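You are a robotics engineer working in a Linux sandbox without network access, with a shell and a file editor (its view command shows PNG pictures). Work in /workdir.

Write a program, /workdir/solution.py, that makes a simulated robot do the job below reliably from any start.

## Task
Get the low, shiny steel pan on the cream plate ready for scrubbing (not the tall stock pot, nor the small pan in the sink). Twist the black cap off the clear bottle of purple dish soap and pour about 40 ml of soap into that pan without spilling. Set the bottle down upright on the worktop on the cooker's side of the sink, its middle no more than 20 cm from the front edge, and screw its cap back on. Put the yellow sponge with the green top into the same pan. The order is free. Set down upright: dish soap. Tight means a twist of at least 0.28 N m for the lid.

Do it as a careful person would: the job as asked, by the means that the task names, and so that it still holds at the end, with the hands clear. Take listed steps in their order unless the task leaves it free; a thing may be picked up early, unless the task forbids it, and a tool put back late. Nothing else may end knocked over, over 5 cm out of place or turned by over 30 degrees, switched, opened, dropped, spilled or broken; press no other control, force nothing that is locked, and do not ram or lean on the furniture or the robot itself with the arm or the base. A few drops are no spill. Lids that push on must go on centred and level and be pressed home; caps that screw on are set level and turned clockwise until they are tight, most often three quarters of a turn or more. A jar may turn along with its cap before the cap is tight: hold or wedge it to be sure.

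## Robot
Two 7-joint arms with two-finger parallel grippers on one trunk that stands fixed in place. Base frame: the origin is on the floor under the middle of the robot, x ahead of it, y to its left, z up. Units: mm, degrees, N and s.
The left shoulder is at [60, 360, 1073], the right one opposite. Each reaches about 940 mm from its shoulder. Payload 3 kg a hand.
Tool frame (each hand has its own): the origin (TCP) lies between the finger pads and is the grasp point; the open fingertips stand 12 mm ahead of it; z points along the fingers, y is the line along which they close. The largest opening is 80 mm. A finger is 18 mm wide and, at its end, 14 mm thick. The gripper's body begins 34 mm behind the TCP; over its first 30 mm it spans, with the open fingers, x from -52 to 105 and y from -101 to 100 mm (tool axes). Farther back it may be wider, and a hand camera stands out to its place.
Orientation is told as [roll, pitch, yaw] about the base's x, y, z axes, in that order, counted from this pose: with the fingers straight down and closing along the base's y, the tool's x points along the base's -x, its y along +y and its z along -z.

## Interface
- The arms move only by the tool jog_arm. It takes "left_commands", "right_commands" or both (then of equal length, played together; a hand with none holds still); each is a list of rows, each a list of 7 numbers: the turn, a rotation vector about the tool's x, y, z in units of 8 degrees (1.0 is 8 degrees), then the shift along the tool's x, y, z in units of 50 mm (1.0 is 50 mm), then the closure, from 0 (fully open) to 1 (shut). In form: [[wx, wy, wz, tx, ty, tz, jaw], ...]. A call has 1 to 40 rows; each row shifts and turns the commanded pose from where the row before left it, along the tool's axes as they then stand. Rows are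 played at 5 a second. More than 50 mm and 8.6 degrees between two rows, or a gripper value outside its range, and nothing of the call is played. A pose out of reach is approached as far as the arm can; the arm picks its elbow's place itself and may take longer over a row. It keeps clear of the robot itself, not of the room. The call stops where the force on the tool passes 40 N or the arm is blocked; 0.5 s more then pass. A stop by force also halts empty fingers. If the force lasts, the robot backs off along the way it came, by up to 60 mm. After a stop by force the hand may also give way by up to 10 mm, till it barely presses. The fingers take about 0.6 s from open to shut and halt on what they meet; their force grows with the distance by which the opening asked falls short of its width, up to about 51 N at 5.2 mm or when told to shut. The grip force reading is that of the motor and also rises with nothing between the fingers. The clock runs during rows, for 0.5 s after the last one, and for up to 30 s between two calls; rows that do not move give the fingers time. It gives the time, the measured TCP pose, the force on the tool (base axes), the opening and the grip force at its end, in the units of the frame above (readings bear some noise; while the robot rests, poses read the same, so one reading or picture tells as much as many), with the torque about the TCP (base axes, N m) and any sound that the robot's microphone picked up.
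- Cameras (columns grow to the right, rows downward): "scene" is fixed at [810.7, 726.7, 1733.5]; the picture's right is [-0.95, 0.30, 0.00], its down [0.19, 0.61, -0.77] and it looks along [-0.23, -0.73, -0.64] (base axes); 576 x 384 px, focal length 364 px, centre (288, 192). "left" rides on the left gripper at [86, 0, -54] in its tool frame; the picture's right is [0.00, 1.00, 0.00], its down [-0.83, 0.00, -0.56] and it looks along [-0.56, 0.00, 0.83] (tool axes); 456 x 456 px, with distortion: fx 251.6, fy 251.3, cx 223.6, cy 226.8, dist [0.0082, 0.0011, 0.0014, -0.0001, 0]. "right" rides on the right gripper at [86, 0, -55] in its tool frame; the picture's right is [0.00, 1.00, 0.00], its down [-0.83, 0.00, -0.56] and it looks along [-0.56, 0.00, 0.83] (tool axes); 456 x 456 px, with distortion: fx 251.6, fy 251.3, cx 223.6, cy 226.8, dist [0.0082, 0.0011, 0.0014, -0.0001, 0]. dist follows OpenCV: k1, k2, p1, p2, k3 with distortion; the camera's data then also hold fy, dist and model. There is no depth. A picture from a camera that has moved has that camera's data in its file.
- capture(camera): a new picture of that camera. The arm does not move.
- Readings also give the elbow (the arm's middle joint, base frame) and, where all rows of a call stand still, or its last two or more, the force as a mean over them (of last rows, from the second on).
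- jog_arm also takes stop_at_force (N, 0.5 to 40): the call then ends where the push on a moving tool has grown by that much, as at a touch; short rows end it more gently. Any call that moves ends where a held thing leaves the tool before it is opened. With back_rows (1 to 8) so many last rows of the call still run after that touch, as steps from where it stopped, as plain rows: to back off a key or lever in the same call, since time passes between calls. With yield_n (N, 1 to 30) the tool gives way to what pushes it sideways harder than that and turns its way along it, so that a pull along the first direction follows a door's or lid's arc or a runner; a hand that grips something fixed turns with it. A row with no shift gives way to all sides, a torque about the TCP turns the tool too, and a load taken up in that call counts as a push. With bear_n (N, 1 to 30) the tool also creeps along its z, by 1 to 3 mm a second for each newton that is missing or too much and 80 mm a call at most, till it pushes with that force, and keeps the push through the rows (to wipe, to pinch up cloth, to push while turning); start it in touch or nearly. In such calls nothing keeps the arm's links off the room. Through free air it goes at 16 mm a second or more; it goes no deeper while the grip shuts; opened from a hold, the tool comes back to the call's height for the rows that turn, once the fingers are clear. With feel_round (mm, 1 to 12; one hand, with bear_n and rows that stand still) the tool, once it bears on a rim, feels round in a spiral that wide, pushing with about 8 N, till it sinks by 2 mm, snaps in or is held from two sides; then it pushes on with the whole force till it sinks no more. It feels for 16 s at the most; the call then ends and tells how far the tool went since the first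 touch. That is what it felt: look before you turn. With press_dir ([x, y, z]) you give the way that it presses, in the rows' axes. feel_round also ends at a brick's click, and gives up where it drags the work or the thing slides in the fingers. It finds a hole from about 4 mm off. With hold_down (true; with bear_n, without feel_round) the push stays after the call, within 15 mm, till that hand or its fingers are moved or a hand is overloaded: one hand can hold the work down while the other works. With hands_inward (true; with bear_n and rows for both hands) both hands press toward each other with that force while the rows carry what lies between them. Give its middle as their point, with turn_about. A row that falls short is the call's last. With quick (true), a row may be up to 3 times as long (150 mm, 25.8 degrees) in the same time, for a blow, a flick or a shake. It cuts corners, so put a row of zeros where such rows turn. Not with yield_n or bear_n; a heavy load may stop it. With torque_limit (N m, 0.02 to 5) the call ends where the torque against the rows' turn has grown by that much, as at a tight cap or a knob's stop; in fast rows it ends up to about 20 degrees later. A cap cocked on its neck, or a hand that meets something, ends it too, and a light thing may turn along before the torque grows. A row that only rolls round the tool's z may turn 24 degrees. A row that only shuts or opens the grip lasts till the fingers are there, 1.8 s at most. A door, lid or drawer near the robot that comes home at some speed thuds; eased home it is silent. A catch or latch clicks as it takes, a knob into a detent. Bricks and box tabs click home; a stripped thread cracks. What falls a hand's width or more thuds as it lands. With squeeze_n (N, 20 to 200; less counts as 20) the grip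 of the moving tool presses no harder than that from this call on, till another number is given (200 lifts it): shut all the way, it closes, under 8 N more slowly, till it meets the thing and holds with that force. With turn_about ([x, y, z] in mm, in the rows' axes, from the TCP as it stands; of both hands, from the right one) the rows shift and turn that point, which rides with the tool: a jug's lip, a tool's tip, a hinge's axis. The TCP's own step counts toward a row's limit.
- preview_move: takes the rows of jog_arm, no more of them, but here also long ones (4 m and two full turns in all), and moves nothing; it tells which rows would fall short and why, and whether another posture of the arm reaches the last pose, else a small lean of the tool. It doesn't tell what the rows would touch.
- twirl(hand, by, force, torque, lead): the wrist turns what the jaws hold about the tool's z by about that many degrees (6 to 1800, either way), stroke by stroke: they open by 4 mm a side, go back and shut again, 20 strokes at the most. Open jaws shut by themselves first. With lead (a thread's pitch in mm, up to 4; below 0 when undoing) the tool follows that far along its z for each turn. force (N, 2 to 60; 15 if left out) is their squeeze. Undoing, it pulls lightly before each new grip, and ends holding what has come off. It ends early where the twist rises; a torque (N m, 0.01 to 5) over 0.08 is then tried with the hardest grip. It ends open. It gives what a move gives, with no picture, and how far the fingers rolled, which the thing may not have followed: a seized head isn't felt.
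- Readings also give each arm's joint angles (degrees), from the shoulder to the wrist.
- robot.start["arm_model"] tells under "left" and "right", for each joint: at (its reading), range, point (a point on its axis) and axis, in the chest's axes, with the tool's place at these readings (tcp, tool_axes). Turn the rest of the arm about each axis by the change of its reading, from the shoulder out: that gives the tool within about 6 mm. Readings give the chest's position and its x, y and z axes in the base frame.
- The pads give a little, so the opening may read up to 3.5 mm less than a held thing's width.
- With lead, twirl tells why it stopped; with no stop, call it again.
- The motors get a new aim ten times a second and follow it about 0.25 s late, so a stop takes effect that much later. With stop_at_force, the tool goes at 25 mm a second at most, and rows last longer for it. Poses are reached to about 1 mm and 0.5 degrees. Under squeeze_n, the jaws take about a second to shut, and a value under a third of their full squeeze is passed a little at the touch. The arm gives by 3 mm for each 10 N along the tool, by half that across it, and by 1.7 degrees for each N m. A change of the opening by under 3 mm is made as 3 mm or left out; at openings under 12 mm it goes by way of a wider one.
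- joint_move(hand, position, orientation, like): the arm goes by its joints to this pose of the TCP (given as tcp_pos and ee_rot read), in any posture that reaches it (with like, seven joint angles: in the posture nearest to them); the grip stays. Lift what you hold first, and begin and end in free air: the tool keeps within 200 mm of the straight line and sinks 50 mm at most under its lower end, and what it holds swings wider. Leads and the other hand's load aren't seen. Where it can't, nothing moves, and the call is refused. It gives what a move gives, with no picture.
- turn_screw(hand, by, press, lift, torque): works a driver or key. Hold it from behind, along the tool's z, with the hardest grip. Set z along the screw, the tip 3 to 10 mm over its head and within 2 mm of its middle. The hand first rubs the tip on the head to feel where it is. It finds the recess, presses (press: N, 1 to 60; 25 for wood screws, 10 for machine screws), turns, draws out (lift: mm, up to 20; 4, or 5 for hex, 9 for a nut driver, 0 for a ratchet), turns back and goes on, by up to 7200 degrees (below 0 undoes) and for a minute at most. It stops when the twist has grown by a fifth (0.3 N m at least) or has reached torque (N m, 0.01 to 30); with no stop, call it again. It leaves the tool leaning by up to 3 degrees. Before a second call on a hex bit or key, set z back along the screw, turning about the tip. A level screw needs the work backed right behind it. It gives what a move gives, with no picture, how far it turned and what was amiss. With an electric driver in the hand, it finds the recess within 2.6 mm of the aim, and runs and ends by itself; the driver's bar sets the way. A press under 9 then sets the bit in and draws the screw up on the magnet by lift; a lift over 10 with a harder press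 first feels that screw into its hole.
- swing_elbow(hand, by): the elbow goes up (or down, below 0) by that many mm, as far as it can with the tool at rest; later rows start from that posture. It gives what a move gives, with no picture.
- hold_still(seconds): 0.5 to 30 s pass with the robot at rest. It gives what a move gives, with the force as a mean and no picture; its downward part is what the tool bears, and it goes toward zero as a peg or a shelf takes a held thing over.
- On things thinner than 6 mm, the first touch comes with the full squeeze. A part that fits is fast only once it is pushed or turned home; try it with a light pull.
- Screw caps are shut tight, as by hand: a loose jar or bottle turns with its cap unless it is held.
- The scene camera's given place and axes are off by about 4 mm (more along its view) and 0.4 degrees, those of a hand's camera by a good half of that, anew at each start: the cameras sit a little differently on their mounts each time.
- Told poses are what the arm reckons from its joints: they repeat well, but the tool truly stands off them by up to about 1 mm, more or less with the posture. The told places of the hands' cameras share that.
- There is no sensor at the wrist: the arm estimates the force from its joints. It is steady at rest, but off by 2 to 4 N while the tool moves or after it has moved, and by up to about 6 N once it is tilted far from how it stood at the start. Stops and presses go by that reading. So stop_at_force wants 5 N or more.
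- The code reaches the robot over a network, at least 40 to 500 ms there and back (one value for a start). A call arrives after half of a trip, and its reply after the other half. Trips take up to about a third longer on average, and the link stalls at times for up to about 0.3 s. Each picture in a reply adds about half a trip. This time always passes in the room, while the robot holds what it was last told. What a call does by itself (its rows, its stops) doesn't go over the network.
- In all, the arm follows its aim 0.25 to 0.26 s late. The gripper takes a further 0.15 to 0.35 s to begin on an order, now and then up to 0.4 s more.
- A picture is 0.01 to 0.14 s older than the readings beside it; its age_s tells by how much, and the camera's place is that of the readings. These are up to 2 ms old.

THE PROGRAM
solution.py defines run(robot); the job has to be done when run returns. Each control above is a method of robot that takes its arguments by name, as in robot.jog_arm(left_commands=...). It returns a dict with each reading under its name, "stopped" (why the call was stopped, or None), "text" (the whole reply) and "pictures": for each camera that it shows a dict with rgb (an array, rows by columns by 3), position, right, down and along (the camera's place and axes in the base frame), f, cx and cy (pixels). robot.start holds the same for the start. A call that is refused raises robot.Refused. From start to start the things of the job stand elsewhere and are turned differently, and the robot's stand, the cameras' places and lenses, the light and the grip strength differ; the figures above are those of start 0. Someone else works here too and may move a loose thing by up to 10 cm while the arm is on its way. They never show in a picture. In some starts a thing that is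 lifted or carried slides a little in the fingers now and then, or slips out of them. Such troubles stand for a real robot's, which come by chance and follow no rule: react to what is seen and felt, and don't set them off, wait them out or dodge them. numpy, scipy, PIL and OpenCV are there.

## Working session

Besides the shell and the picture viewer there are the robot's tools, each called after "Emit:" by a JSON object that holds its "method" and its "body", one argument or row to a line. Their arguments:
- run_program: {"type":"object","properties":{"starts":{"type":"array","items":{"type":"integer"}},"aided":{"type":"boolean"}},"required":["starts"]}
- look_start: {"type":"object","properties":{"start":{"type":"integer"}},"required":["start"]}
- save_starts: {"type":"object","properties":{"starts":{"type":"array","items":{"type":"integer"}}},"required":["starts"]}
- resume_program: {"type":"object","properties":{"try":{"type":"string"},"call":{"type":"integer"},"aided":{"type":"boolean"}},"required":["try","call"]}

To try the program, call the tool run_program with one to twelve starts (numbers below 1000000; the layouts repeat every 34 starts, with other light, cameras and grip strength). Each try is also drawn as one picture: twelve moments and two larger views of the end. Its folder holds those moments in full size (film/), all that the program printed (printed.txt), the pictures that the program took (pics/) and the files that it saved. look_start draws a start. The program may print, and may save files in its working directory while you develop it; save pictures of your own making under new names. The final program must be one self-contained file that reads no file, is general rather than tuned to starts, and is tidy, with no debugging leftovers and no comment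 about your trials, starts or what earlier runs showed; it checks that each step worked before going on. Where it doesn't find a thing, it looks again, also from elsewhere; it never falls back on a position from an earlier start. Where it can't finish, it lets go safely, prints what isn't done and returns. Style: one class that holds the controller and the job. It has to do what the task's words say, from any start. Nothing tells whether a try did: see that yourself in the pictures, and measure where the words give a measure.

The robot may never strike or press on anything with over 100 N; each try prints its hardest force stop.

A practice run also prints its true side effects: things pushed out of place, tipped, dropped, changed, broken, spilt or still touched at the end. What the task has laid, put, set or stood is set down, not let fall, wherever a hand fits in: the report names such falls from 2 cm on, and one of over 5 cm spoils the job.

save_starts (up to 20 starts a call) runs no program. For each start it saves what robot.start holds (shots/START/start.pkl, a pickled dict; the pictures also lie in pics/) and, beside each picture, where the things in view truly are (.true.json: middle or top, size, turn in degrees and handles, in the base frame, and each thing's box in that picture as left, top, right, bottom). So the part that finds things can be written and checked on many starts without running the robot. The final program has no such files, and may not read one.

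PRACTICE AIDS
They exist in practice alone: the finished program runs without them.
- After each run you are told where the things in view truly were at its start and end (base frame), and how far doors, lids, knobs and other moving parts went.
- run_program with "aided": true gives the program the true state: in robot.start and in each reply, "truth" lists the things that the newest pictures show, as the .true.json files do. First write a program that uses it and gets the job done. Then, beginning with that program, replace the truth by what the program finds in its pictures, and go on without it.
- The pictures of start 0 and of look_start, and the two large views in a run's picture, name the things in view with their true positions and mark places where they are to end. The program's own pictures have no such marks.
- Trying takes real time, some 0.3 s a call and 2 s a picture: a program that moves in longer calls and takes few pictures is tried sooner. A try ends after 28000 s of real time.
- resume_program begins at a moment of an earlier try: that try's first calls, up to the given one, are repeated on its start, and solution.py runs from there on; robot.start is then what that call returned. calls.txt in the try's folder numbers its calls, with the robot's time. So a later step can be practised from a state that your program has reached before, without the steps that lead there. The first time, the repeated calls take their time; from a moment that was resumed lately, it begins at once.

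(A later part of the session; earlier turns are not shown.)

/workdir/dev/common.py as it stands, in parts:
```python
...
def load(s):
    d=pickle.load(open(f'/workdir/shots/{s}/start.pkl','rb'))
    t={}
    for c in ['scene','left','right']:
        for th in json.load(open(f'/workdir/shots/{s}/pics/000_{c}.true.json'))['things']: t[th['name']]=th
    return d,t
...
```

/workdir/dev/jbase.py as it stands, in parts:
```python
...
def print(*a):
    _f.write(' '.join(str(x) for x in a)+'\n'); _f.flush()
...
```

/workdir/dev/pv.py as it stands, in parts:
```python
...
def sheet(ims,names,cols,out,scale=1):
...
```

```bash
cd /workdir; cat dev/base.py dev/jbase.py dev/e7.py; cat dev/common.py dev/pv.py dev/kin.py
```

```text
import numpy as np, cv2, time
from scipy.spatial.transform import Rotation as Rot
np.set_printoptions(precision=2,suppress=True,linewidth=200)
R0=np.diag([-1.,1.,-1.])
UP=np.array([0,0,1.])
def rot(v,deg):
    v=np.array(v,float);return Rot.from_rotvec(v/np.linalg.norm(v)*np.radians(deg)).as_matrix()
def frame(z,x):
    z=np.array(z,float);z/=np.linalg.norm(z);x=np.array(x,float);x-=z*(x@z);x/=np.linalg.norm(x)
    return np.column_stack([x,np.cross(z,x),z])
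def down(yaw): return rot(UP,yaw)@R0
def hdir(yaw): return np.array([np.cos(np.radians(yaw)),np.sin(np.radians(yaw)),0])
class B:
    def __init__(s,robot):
        s.robot=robot; s.last=robot.start; s.jaw={'left':0.,'right':0.}; s.n=0; s.truth={}
        s.note(robot.start)
    def note(s,r):
        for t in r.get('truth',None) or []:
            if isinstance(t,dict): s.truth[t['name']]=t
    def call(s,name,**k):
        r=getattr(s.robot,name)(**k); s.n+=1
        if 'left_tcp_pos' in r: s.last=r
        s.note(r)
        return r
    def pose(s,h):
        return np.array(s.last[h+'_tcp_pos'],float),Rot.from_euler('xyz',s.last[h+'_ee_rot'],degrees=True).as_matrix()@R0
    def show(s,h,tag=''):
        r=s.last
        print(f"[{s.n}] {tag} t={r['time_s']} {h} p={r[h+'_tcp_pos']} rot={r[h+'_ee_rot']} F={r[h+'_force']} T={r[h+'_wrist_torque']} open={r[h+'_opening']} gf={r[h+'_grip_force']} q={r[h+'_joint angles']} stop={r['stopped']}")
    def rows(s,h,way,step=40,turn=7):
        p,R=s.pose(h);rows=[]
        for p1,R1 in way:
            p1=np.array(p1,float)
            w=Rot.from_matrix(R.T@R1).as_rotvec(degrees=True)
            n=int(max(1,np.ceil(np.linalg.norm(p1-p)/step),np.ceil(np.linalg.norm(w)/turn)))
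            dR=Rot.from_rotvec(w/n,degrees=True).as_matrix();d=(p1-p)/n
            for i in range(n):
                rows.append([*(w/n/8),*(R.T@d/50),s.jaw[h]]);R=R@dR
            p=p1
        return [[float(v) for v in r] for r in rows]
    def path(s,h,way,step=40,turn=7,**k):
        rows=s.rows(h,way,step,turn)
        for i in range(0,len(rows),40):
            r=s.call('jog_arm',**{h+'_commands':rows[i:i+40]},**k)
            if r['stopped']: break
        return r
    def go(s,h,p,R=None,**k):
        return s.path(h,[(p,s.pose(h)[1] if R is None else R)],**k)
    def grip(s,h,jaw,n=1,**k):
        s.jaw[h]=jaw
        return s.call('jog_arm',**{h+'_commands':[[0,0,0,0,0,0,jaw]]*n},**k)
    def jm(s,h,p,R,like=None):
        k={} if like is None else {'like':[float(v) for v in like]}
        return s.call('joint_move',hand=h,position=[float(v) for v in p],orientation=[float(v) for v in Rot.from_matrix(R@R0.T).as_euler('xyz',degrees=True)],**k)
    def cap(s,c): return s.call('capture',camera=c)
import warnings, json; warnings.simplefilter('ignore')
_f=open('log.txt','w')
def print(*a):
    _f.write(' '.join(str(x) for x in a)+'\n'); _f.flush()
class J(B):
    held={}; prev={}
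    def call(s,name,**k):
        r=B.call(s,name,**k)
        if r.get('heard') or r.get('stopped'): print('   !',s.n,name,str(r.get('stopped'))[:90],r.get('heard'))
        for h,n in s.held.items():
            t=s.truth[n];p,R=s.pose(h);v=R.T@(np.array(t['centre'])-p); o=s.last[h+'_opening']
            v=np.r_[v,o*2,s.last[h+'_grip_force']/3]
            if n not in s.prev or np.abs(v-s.prev[n]).max()>1.5:
                print(f"   <{s.n} {name} t={s.last['time_s']}> {n[:6]} in {h}: {v[:3]} open {o} gf {s.last[h+'_grip_force']} tilt {t.get('tilt')} z {t['centre'][2]}"); s.prev[n]=v
        return r
    def cap(s,c,tag=''):
        r=s.call('capture',camera=c); p=dict(r['pictures'][c])
        import pickle
        s.k=getattr(s,'k',0)+1
        pickle.dump(dict(pic=p,truth=dict(s.truth),last={k:v for k,v in s.last.items() if k not in('pictures','truth','text')}),open(f'c{s.k:03d}_{c}_{tag}.pkl','wb'))
        return r
    def roll_to(s,h,j7):
        d=(j7-s.last[h+'_joint angles'][6])*(1 if h=='right' else -1); n=int(abs(d)/20)+1
        return s.call('jog_arm',**{h+'_commands':[[0,0,d/n/8,0,0,0,s.jaw[h]]]*n})
def tilted(yaw,t): return rot(UP,yaw)@rot([0,1,0],-t)@R0
def run(robot):
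    b=J(robot); t0=time.time(); T=b.truth
    K=np.array(T['sink bench']['top'])-[560,80,900]
    b.go('left',[540,130,1300],tilted(-10,10)); b.cap('left','survey'); b.go('left',[430,260,1330],down(0))
    for k in range(2):
        c=np.array(T['lid']['centre']); dy=(-75-T['lid']['yaw']+90)%180-90
        b.go('right',c+[0,0,[90,40][k]],down(15-dy)); b.cap('right','cap%d'%k)
    c=np.array(T['lid']['centre'])
    b.go('right',c+[0,0,1],step=10)
    b.grip('right',1); b.held={'right':'lid'}; b.cap('right','capheld')
    W=np.array([535,-160,900.])+K
    b.path('right',[(c+[0,0,16],down(15-dy)),(W+[0,0,305],down(15))],step=15)
    b.go('right',W+[0,0,289],down(15),step=5); b.show('right','down')
    b.held={}
    b.grip('right',.4); b.cap('right','placed')
    z=hdir(-75);R=frame(z,-UP);g=np.array(T['dish soap bottle']['centre']);g[2]=1045
    b.jm('left',g-120*z+[0,0,80],R,like=[20,10,10,130,125,60,-150])
    b.path('left',[(g-90*z+[0,0,10],R)],step=25); b.cap('left','pregrasp')
    b.path('left',[(g-35*z,R)],step=25);b.go('left',g-16.5*z,R,step=6)
    b.grip('left',1); b.held={'left':'dish soap bottle'}; pl,Rl=b.pose('left'); b.cap('left','grasp')
    b.go('right',np.array(T['lid']['centre'])+[0,0,2],down(15))
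    r=b.call('twirl',hand='right',by=-720,lead=-4,force=45); b.show('right','twirl'); b.jaw['right']=1.
    b.held['right']='lid'
    pr,Rr=b.pose('right')
    b.go('right',pr+[0,0,36],step=8); b.roll_to('right',0); b.go('right',pr+[0,0,36],down(15)); b.cap('right','neck');b.cap('left','open')
    P=np.array(T['steel pan']['centre'])
    mouth=np.array([P[0]-15,P[1],1075.]); Tp=mouth-158*hdir(15)-17*z
    Rw=tilted(75,42); Wp=np.array([Tp[0]-25,Tp[1]-150,1035])
    b.path('right',[(pr+[10,-130,50],down(60))])
    b.go('left',pl+[0,0,30],step=10)
    b.go('left',Tp,R,step=20)
    b.path('right',[(Wp+[0,0,150],Rw),(Wp,Rw)],step=30); b.show('right','watch')
    b.cap('right','lev0'); b.cap('left','lev0')
    for th in [94,96,98]:
        b.go('left',Tp,rot(z,-88)@R,turn=5)
        b.go('left',Tp,rot(z,-th)@R,turn=1); b.show('left','pour')
        b.cap('right','pour%d'%th)
        b.call('hold_still',seconds=8); b.cap('right','poured%d'%th); b.cap('left','poured%d'%th); b.cap('scene','poured%d'%th)
        b.go('left',Tp,R,turn=5)
        b.cap('right','lev%da'%th)
        b.call('hold_still',seconds=15)
        b.cap('right','lev%db'%th)
    b.path('right',[(Wp+[0,0,150],Rw),(pr+[10,-130,50],down(60))])
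    b.go('left',pl+[0,0,30],R,step=20)
    b.go('left',pl+[0,0,0],R,step=8); b.show('left','down')
    b.grip('left',0.1); b.held.pop('left'); c=np.array(T['dish soap bottle']['centre']); c[2]=1045
    b.go('left',c-16.5*z,R,step=6); b.grip('left',1)
    c=np.array(T['dish soap bottle']['centre']); print('bottle',T['dish soap bottle'])
    off=b.pose('right')[1].T@(np.array(T['lid']['centre'])-b.pose('right')[0]); q=np.r_[c[:2],pr[2]]-down(15)@off
    b.path('right',[(q+[0,0,45],down(15)),(q+[0,0,36],down(15))]); b.cap('right','neck2')
    b.go('right',q+[0,0,-12],down(15),step=3,stop_at_force=6); b.show('right','seat'); print(pr,T['lid'])
    b.held={}
    if T['lid']['centre'][2]<1205:
        r=b.call('twirl',hand='right',by=720,lead=4,force=30,torque=0.42); b.show('right','twirl'); print(r['text'][-120:].split('\n'),T['lid']); 
    print(time.time()-t0,b.last['time_s'])
import cv2,json,pickle,numpy as np
def load(s):
    d=pickle.load(open(f'/workdir/shots/{s}/start.pkl','rb'))
    t={}
    for c in ['scene','left','right']:
        for th in json.load(open(f'/workdir/shots/{s}/pics/000_{c}.true.json'))['things']: t[th['name']]=th
    return d,t
def loadpic(png):
    p=json.load(open(png[:-4]+'.json'))
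    p['rgb']=cv2.imread(png)[:,:,::-1].copy()
    return p
def project(p,P):
    P=np.asarray(P,float)-np.array(p['position'])
    x=P@np.array(p['right']);y=P@np.array(p['down']);z=P@np.array(p['along'])
    z=np.where(z>1,z,1e-3)
    x=x/z;y=y/z
    if 'dist' in p:
        k1,k2,p1,p2,k3=p['dist']; r2=np.minimum(x*x+y*y,4)
        g=1+k1*r2+k2*r2*r2+k3*r2**3
        x,y=x*g+2*p1*x*y+p2*(r2+2*x*x),y*g+p1*(r2+2*y*y)+2*p2*x*y
    return np.stack([p['f']*x+p['cx'],p.get('fy',p['f'])*y+p['cy']],-1)
def rect(p,z,x0,x1,y0,y1,res=1.0):
    xs=np.arange(x0,x1,res);ys=np.arange(y0,y1,res)
    X,Y=np.meshgrid(xs,ys,indexing='ij')
    uv=project(p,np.stack([X,Y,np.full_like(X,z)],-1).astype(float)).astype(np.float32)
    return cv2.remap(p['rgb'],uv[...,0],uv[...,1],cv2.INTER_CUBIC)
import sys,pickle,cv2,numpy as np,os
def sheet(ims,names,cols,out,scale=1):
    ims=[cv2.resize(np.ascontiguousarray(i),None,fx=scale,fy=scale,interpolation=cv2.INTER_CUBIC if scale>1 else cv2.INTER_AREA) for i in ims]
    h=max(i.shape[0] for i in ims);w=max(i.shape[1] for i in ims)
    M=np.zeros(((len(ims)+cols-1)//cols*h,cols*w,3),np.uint8)
    for k,i in enumerate(ims):
        if i.ndim==2:i=np.dstack([i]*3)
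        M[k//cols*h:k//cols*h+i.shape[0],k%cols*w:k%cols*w+i.shape[1]]=i[:,:,::-1]
        cv2.putText(M,str(names[k]),(k%cols*w+3,k//cols*h+14),0,0.45,(0,255,255),1)
    cv2.imwrite(out,M)
if __name__=='__main__':
    fs=sys.argv[3:]
    sheet([pickle.load(open(f,'rb'))['pic']['rgb'][:456,:456] for f in fs],[f.split('start')[-1][:-4] for f in fs],int(sys.argv[1]),'/workdir/dev/m1.png',float(sys.argv[2]))
from common import *
from scipy.spatial.transform import Rotation as Rot
class Arm:
    def __init__(s,m,chest):
        s.at=np.array(m['at']);s.rng=np.array(m['range']);s.pt=np.array(m['point'])+chest;s.ax=np.array(m['axis']);s.ax/=np.linalg.norm(s.ax,axis=1)[:,None]
        s.tcp=np.array(m['tcp'])+chest; s.R=Rot.from_matrix(np.array(m['tool_axes']).T).as_matrix()
    def fk(s,q):
        R=np.eye(3);t=np.zeros(3);P=[];A=[]
        for i in range(7):
            p=R@s.pt[i]+t;a=R@s.ax[i];P.append(p);A.append(a)
            k=s.ax[i];th=np.radians(q[i]-s.at[i]);K=np.array([[0,-k[2],k[1]],[k[2],0,-k[0]],[-k[1],k[0],0]])
            Ri=np.eye(3)+np.sin(th)*K+(1-np.cos(th))*K@K
            t=t+R@(s.pt[i]-Ri@s.pt[i]);R=R@Ri
        return R@s.tcp+t,R@s.R,np.array(P),np.array(A)
    def ik(s,p,R,q0,it=80,null=0.0):
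        q=np.array(q0,float);mid=s.rng.mean(1);half=(s.rng[:,1]-s.rng[:,0])/2
        for k in range(it):
            pp,RR,P,A=s.fk(q)
            e=np.r_[(p-pp)/300,Rot.from_matrix(R@RR.T).as_rotvec()]
            J=np.vstack([np.cross(A,pp-P).T/300,A.T])
            Ji=J.T@np.linalg.inv(J@J.T+1e-4*np.eye(6))
            dq=Ji@e
            if null and k<it-15:
                u=(q-mid)/half
                dq+=(np.eye(7)-Ji@J)@(-null*u**5/half*100)
            n=np.abs(dq).max()
            if n>.3:dq*=.3/n
            q=np.clip(q+np.degrees(dq),s.rng[:,0],s.rng[:,1])
            if not null and np.abs(e).max()<1e-4:break
        pp,RR,P,A=s.fk(q)
        return q,np.linalg.norm(p-pp)+300*np.linalg.norm(Rot.from_matrix(R@RR.T).as_rotvec())
    def margin(s,q): return np.minimum(q-s.rng[:,0],s.rng[:,1]-q).min()
d,_=load(0)
ARM={h:Arm(d['arm_model'][h],np.array(d['chest position'])) for h in ('left','right')}
def frame(z,x):
    z=np.array(z,float);z/=np.linalg.norm(z);x=np.array(x,float);x-=z*(x@z);x/=np.linalg.norm(x)
    return np.column_stack([x,np.cross(z,x),z])
def rot(v,deg): 
    v=np.array(v,float);return Rot.from_rotvec(v/np.linalg.norm(v)*np.radians(deg)).as_matrix()
def sols(h,p,R,n=25,null=.3,seed=0):
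    a=ARM[h];rs=np.random.RandomState(seed);out=[]
    for i in range(n):
        q,e=a.ik(np.array(p,float),R,a.at+rs.randn(7)*50,null=null)
        if e<1 and not any(np.abs(q-o).max()<15 for o in out): out.append(q)
    return sorted(out,key=lambda q:-a.margin(q))
if __name__=='__main__':
    np.set_printoptions(precision=0,suppress=True,linewidth=200)
    for h,yaws in (('left',[-90,-60,-45,-20,0]),('right',[0,20,45,60,90])):
      for yaw in yaws:
        for up in (1,-1):
            z=np.array([np.cos(np.radians(yaw)),np.sin(np.radians(yaw)),0])
            R=frame(z,[0,0,up])
            S=sols(h,np.array([590,-130,1020])-18*z,R,n=12)
            print(h,yaw,'cam',up)
            for q in S[:3]: print('    ',q,'m',round(ARM[h].margin(q)),'elbow',ARM[h].fk(q)[2][3],'wrist',ARM[h].fk(q)[2][4])
```

```bash
cd /workdir; ls runs; ls runs/009_start1; cat runs/009_start1/log.txt; python -c "
import json;print(json.dumps(json.load(open('shots/0/pics/000_scene.true.json')))[:3500])"
```

```text
003_start34
004_start34
005_start34
006_start34
007_start102
007_start136
007_start170
007_start68
008_start1
008_start2
008_start3
008_start34
008_start4
008_start5
009_start1
009_start14
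009_start2
009_start3
009_start34
009_start4
009_start5
009_start8
c001_left_survey.pkl
c002_right_cap0.pkl
c003_right_cap1.pkl
c004_right_capheld.pkl
c005_right_placed.pkl
c006_left_pregrasp.pkl
c007_left_grasp.pkl
c008_right_neck.pkl
c009_left_open.pkl
c010_right_lev0.pkl
c011_left_lev0.pkl
c012_right_pour94.pkl
c013_right_poured94.pkl
c014_left_poured94.pkl
c015_scene_poured94.pkl
c016_right_lev94a.pkl
c017_right_lev94b.pkl
c018_right_pour96.pkl
c019_right_poured96.pkl
c020_left_poured96.pkl
c021_scene_poured96.pkl
c022_right_lev96a.pkl
c023_right_lev96b.pkl
c024_right_pour98.pkl
c025_right_poured98.pkl
c026_left_poured98.pkl
c027_scene_poured98.pkl
c028_right_lev98a.pkl
c029_right_lev98b.pkl
c030_right_neck2.pkl
calls.txt
film
film.png
log.txt
pics
printed.txt
solution.py
   <10 capture t=9.2> lid in right: [ 0.56 -0.22 -0.2 ] open 33.0 gf 39.7 tilt 0 z 1190.0
[12] down t=12.9 right p=[585.0, -110.3, 1189.8] rot=[0.0, -0.1, 15.3] F=[-1.0, -0.7, -1.6] T=[-0.14, 0.01, -0.09] open=33.0 gf=39.8 q=[15.2, 3.4, 10.6, 96.9, -0.6, 79.7, 10.6] stop=None
   <21 capture t=24.6> dish s in left: [-6.1   0.07 16.57] open 59.1 gf 40.1 tilt 0 z 1051.0
   ! 23 twirl it has come off its thread and is still held None
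[23] twirl t=57.0 right p=[585.3, -111.3, 1199.6] rot=[-0.3, 0.2, -144.8] F=[0.2, -2.1, -3.2] T=[0.02, -0.11, -0.07] open=33.0 gf=40.0 q=[10.2, 3.4, 15.5, 95.5, -0.6, 81.0, -189.4] stop=it has come off its thread and is still held
   <24 jog_arm t=58.6> lid in right: [ 0.21 -0.82  1.41] open 33.0 gf 39.9 tilt 0 z 1234.0
[32] watch t=71.4 right p=[648.4, -88.5, 1034.4] rot=[0.0, -42.0, 74.7] F=[-2.0, 1.0, -1.0] T=[-0.3, -0.23, -0.15] open=33.0 gf=40.3 q=[11.1, 11.8, 9.2, 116.4, 55.4, 39.2, -95.6] stop=None
   <34 capture t=71.4> lid in right: [-0.73  0.78  1.19] open 33.0 gf 40.3 tilt 42 z 1034.0
[36] pour t=77.9 left p=[672.9, 62.6, 1074.7] rot=[-89.8, 4.3, 15.0] F=[0.5, -1.1, -2.2] T=[-0.08, 0.11, -0.62] open=59.1 gf=39.7 q=[7.9, 18.8, 5.3, 114.9, 108.9, 68.9, -43.3] stop=None
[47] pour t=114.0 left p=[673.1, 61.9, 1074.4] rot=[-89.9, 6.3, 14.8] F=[1.3, -1.1, -3.2] T=[-0.13, 0.24, -0.72] open=59.1 gf=39.8 q=[8.6, 19.0, 4.5, 114.7, 108.9, 69.4, -41.1] stop=None
[58] pour t=150.6 left p=[673.1, 62.1, 1074.6] rot=[-90.2, 8.1, 14.8] F=[2.4, -1.8, -2.2] T=[-0.16, 0.16, -0.83] open=59.1 gf=39.7 q=[6.9, 19.1, 6.4, 114.7, 108.7, 69.1, -39.6] stop=None
[70] down t=186.8 left p=[581.4, -95.0, 1044.9] rot=[102.5, -89.9, -177.6] F=[0.4, -2.9, -0.2] T=[-0.05, 0.26, -0.55] open=58.8 gf=39.4 q=[23.2, 19.0, 9.8, 118.4, 127.2, 58.2, -149.6] stop=None
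   <71 jog_arm t=188.0> dish s in left: [-7.09  0.59 16.5 ] open 72.0 gf 0.0 tilt 0 z 1051.0
bottle {'name': 'dish soap bottle', 'centre': [586.0, -110.0, 1052.0], 'size': [99.0, 61.0, 303.0], 'yaw': 106.0, 'tilt': 0, 'foot_top_z': [900.0, 1203.0]}
   ! 76 jog_arm stopped in row 16 (right hand): the force on the tool changed by as much as was asked; the None
[76] seat t=197.3 right p=[585.5, -110.5, 1193.7] rot=[-0.3, 0.1, 14.6] F=[-1.3, -0.4, -1.3] T=[-0.15, -0.03, -0.01] open=33.0 gf=40.2 q=[14.5, 3.7, 11.4, 95.9, -1.0, 80.6, 11.4] stop=stopped in row 16 (right hand): the force on the tool changed by as much as was asked; the commanded pose now lies on the row's line, as far along as the tool got
[ 585.3 -111.3 1199.6] {'name': 'lid', 'centre': [586.0, -110.0, 1193.0], 'size': [34.0, 34.0, 34.0], 'yaw': -73.0, 'tilt': 0, 'foot_top_z': [1176.0, 1210.0]}
   ! 77 twirl the twist at the wrist rose to the torque asked for None
[77] twirl t=233.7 right p=[586.3, -110.7, 1190.7] rot=[0.1, 0.4, 103.8] F=[-2.0, 0.0, -0.8] T=[-0.02, -0.22, 0.04] open=50.7 gf=0.1 q=[11.9, 3.7, 14.0, 96.3, -1.3, 80.2, -77.7] stop=the twist at the wrist rose to the torque asked for
['.0, 0.0], [0.0, 0.0, 1.0]]', 'fingers rolled: 264.0', 'strokes: 4', 'stopped: the twist at the wrist rose to the torque asked for'] {'name': 'lid', 'centre': [586.0, -110.0, 1190.0], 'size': [34.0, 34.0, 34.0], 'yaw': 23.0, 'tilt': 0, 'foot_top_z': [1173.0, 1207.0]}
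1001.3393433094025 233.7
{"time_s": 0.0, "things": [{"name": "dish soap bottle", "centre": [580.0, -180.0, 1051.0], "size": [99.0, 61.0, 303.0], "yaw": -90.0, "tilt": 0, "foot_top_z": [900.0, 1203.0], "box": [261, 136, 282, 214]}, {"name": "steel pan", "centre": [795.0, 37.0, 956.0], "size": [208.0, 203.0, 92.0], "yaw": -90.0, "tilt": 2, "foot_top_z": [906.0, 1007.0], "box": [173, 216, 257, 259]}, {"name": "sink bench", "top": [560.0, 80.0, 900.0], "size": [600.0, 180.0], "yaw": -90.0}, {"name": "sponge", "centre": [503.0, 159.0, 916.0], "corners": [[546.0, 191.0, 929.0], [490.0, 211.0, 917.0], [460.0, 127.0, 903.0], [516.0, 107.0, 917.0]], "top_z": 932.0, "box": [319, 257, 346, 292]}, {"name": "lid", "centre": [580.0, -180.0, 1189.0], "size": [34.0, 34.0, 34.0], "yaw": -90.0, "tilt": 0, "foot_top_z": [1172.0, 1206.0], "box": [264, 123, 276, 139]}]}
```

View /workdir/start0/pics/000_scene.png

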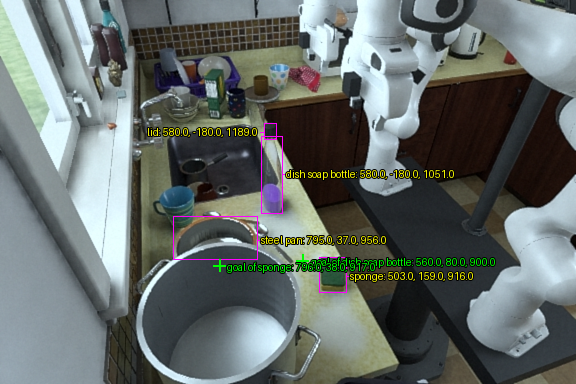

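```bash
cd /workdir/dev; python - <<'E'
from common import *
from pv import sheet
ims=[];nm=[]
for s in [0,1,2,3,4,5]:
    d,t=load(s)
    for c in ['left','right']:
        ims.append(d['pictures'][c]['rgb']);nm.append(f'{s}{c}')
sheet(ims,nm,4,'m1.png',1)
E
python pv.py 4 1 ../runs/009_start{1,2,3}/c00{1,2,3,5}*.pkl; cp m1.png m2.png; python - <<'E'
from common import *
from pv import sheet
ims=[];nm=[]
for s in [0,1,2,3,4,5]:
    d,t=load(s)
    for c in ['left','right']:
        ims.append(d['pictures'][c]['rgb']);nm.append(f'{s}{c}')
sheet(ims,nm,4,'m1.png',1)
E
```

```text
(no output)
```

View /workdir/dev/m1.png

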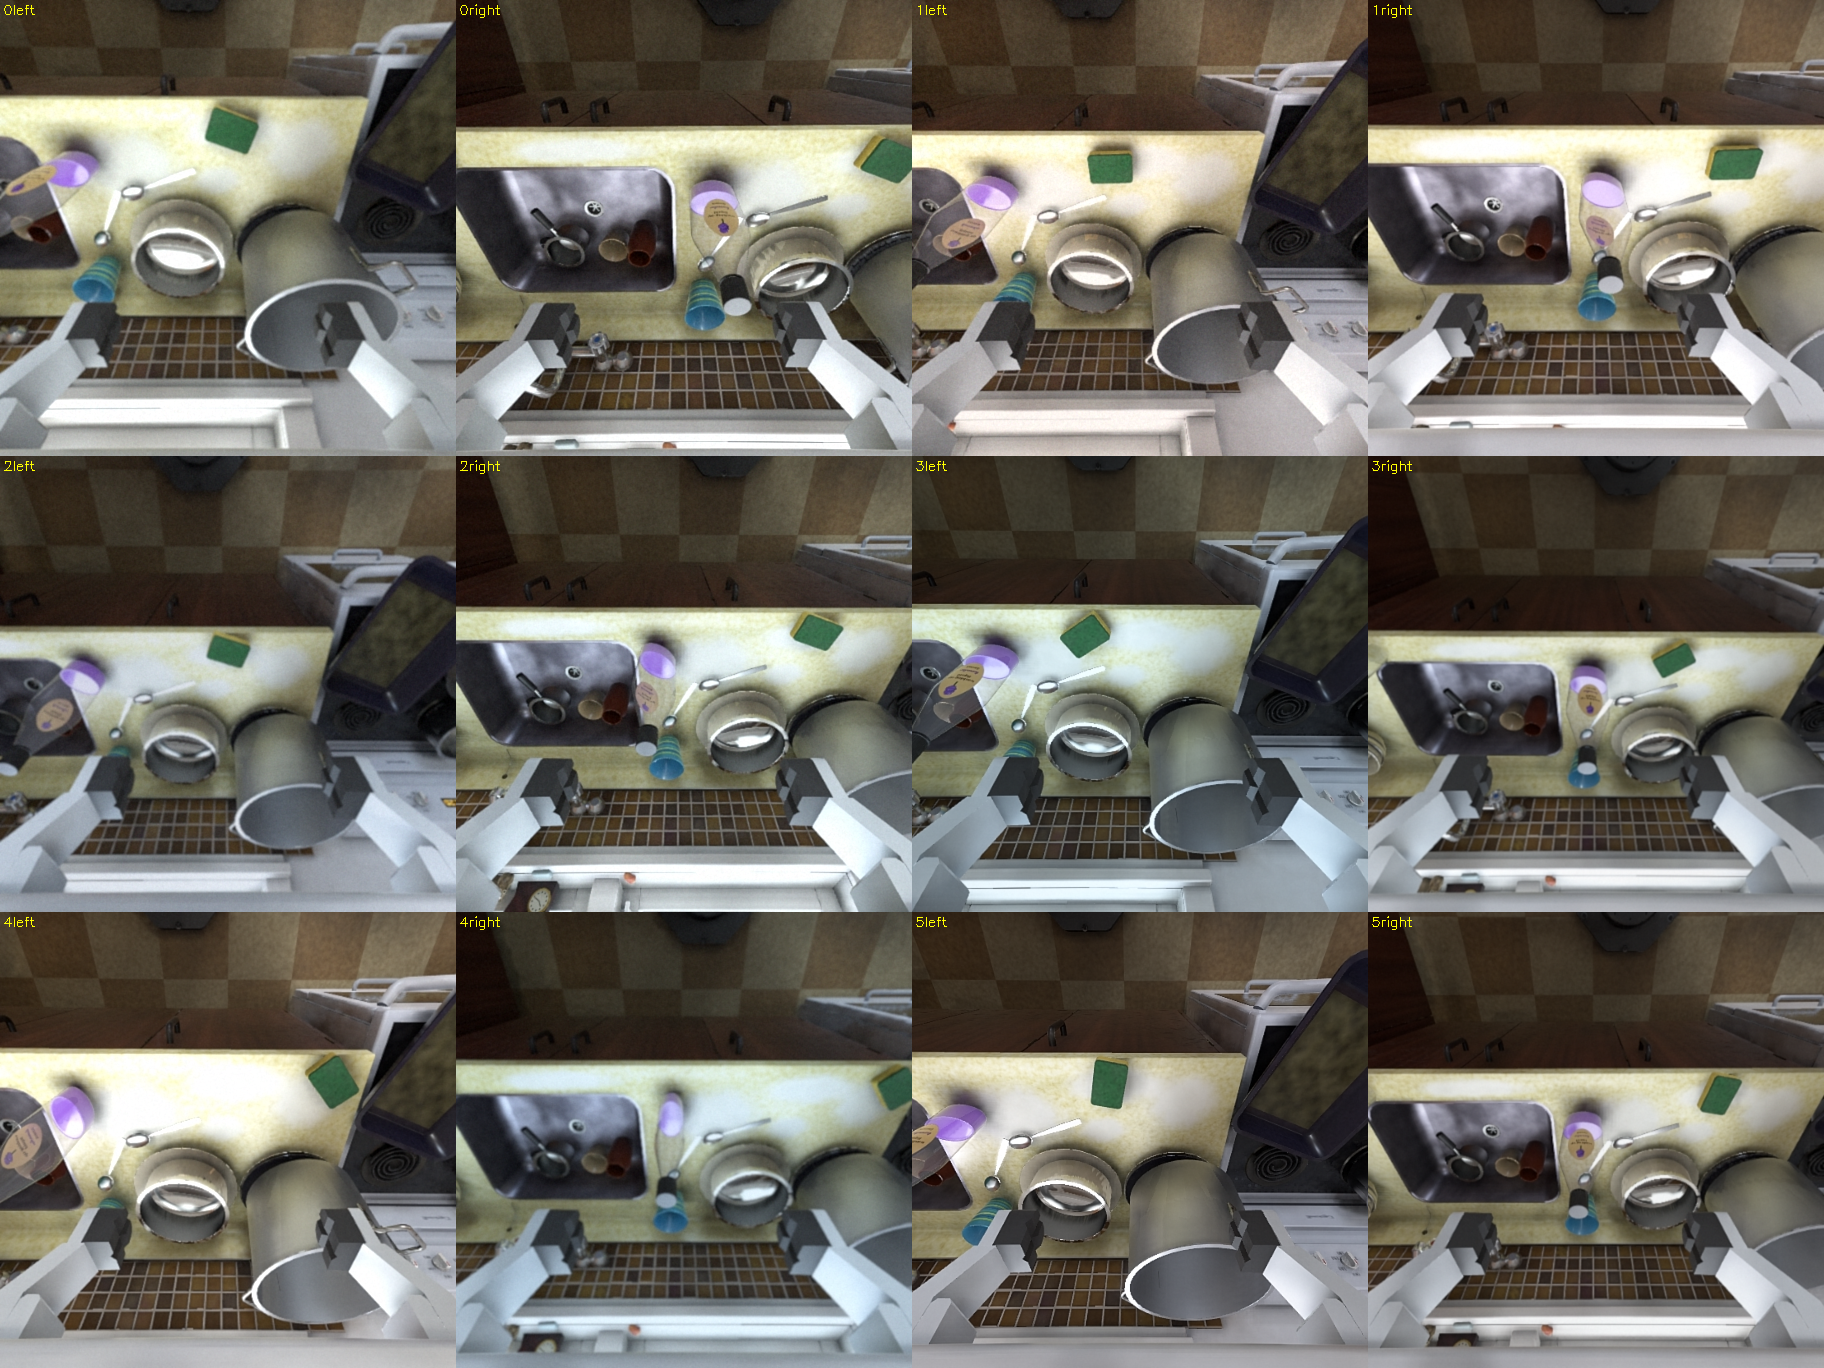

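View /workdir/dev/m2.png

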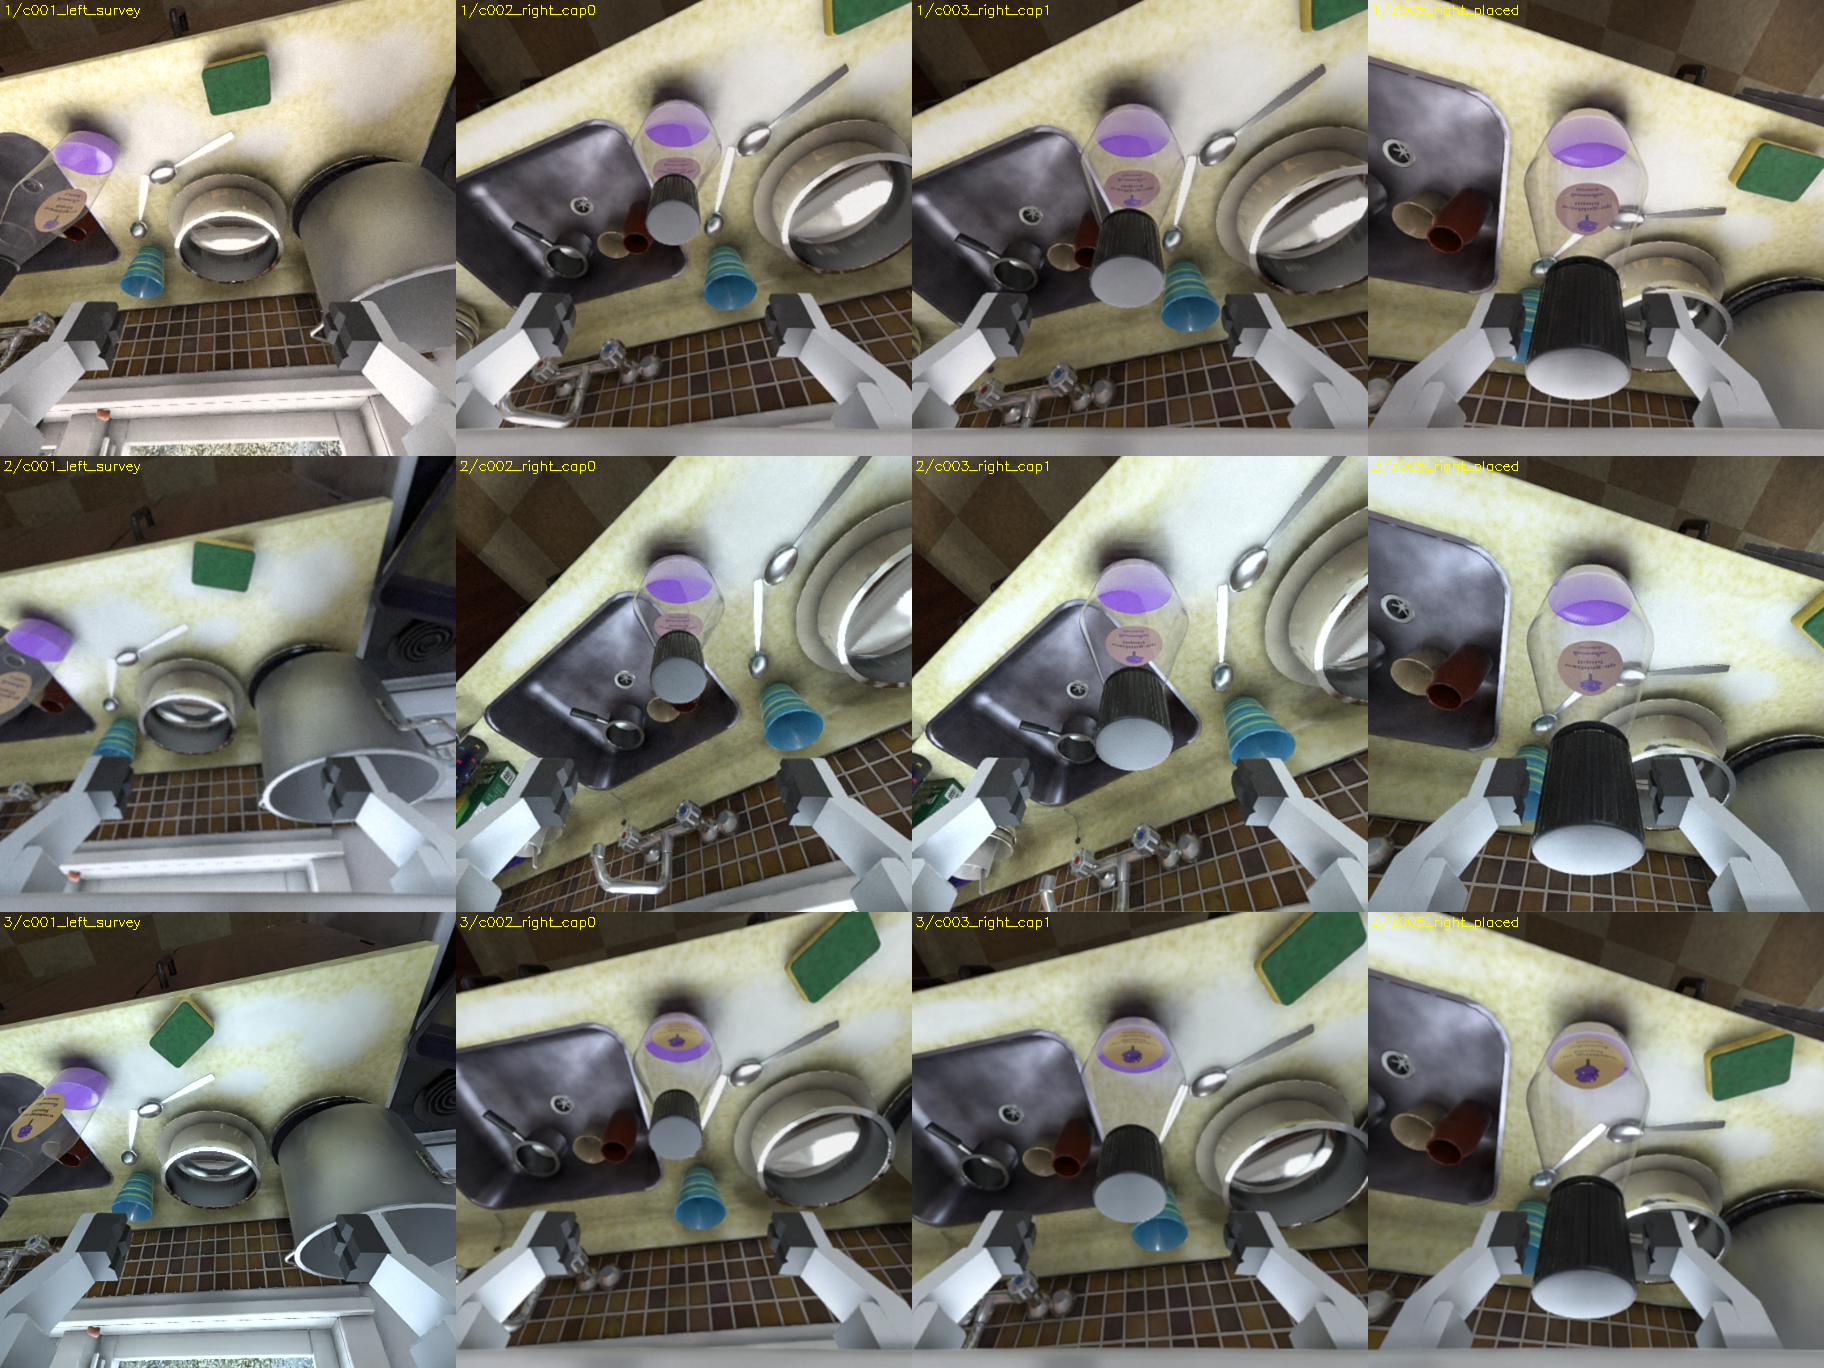

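```bash
cd /workdir/dev; python - <<'E'
from common import *
from pv import sheet
import glob
ims=[];nm=[]
for s in [1,2,3,4,5,8]:
    for tag in ['right_lev0','lev94b','lev96b','lev98a','lev98b']:
        f=glob.glob(f'../runs/009_start{s}/c*{tag}.pkl')[0]
        d=pickle.load(open(f,'rb'))
        ims.append(d['pic']['rgb'][160:280,168:288][::-1,::-1]);nm.append(f'{s}{tag}')
sheet(ims,nm,5,'m1.png',2.8)
E
python pv.py 4 1 ../runs/009_start{1,3}/c01{0,1,2,3,4}*.pkl ../runs/009_start{1,3}/c02{5,6,7}*.pkl; mv m1.png m2.png;  python - <<'E'
from common import *
from pv import sheet
import glob
ims=[];nm=[]
for s in [1,2,3,4,5,8]:
    for tag in ['right_lev0','lev94b','lev96b','lev98a','lev98b']:
        f=glob.glob(f'../runs/009_start{s}/c*{tag}.pkl')[0]
        d=pickle.load(open(f,'rb'))
        ims.append(d['pic']['rgb'][160:280,168:288][::-1,::-1]);nm.append(f'{s}{tag}')
sheet(ims,nm,5,'m1.png',2.3)
E
```

```text
(no output)
```

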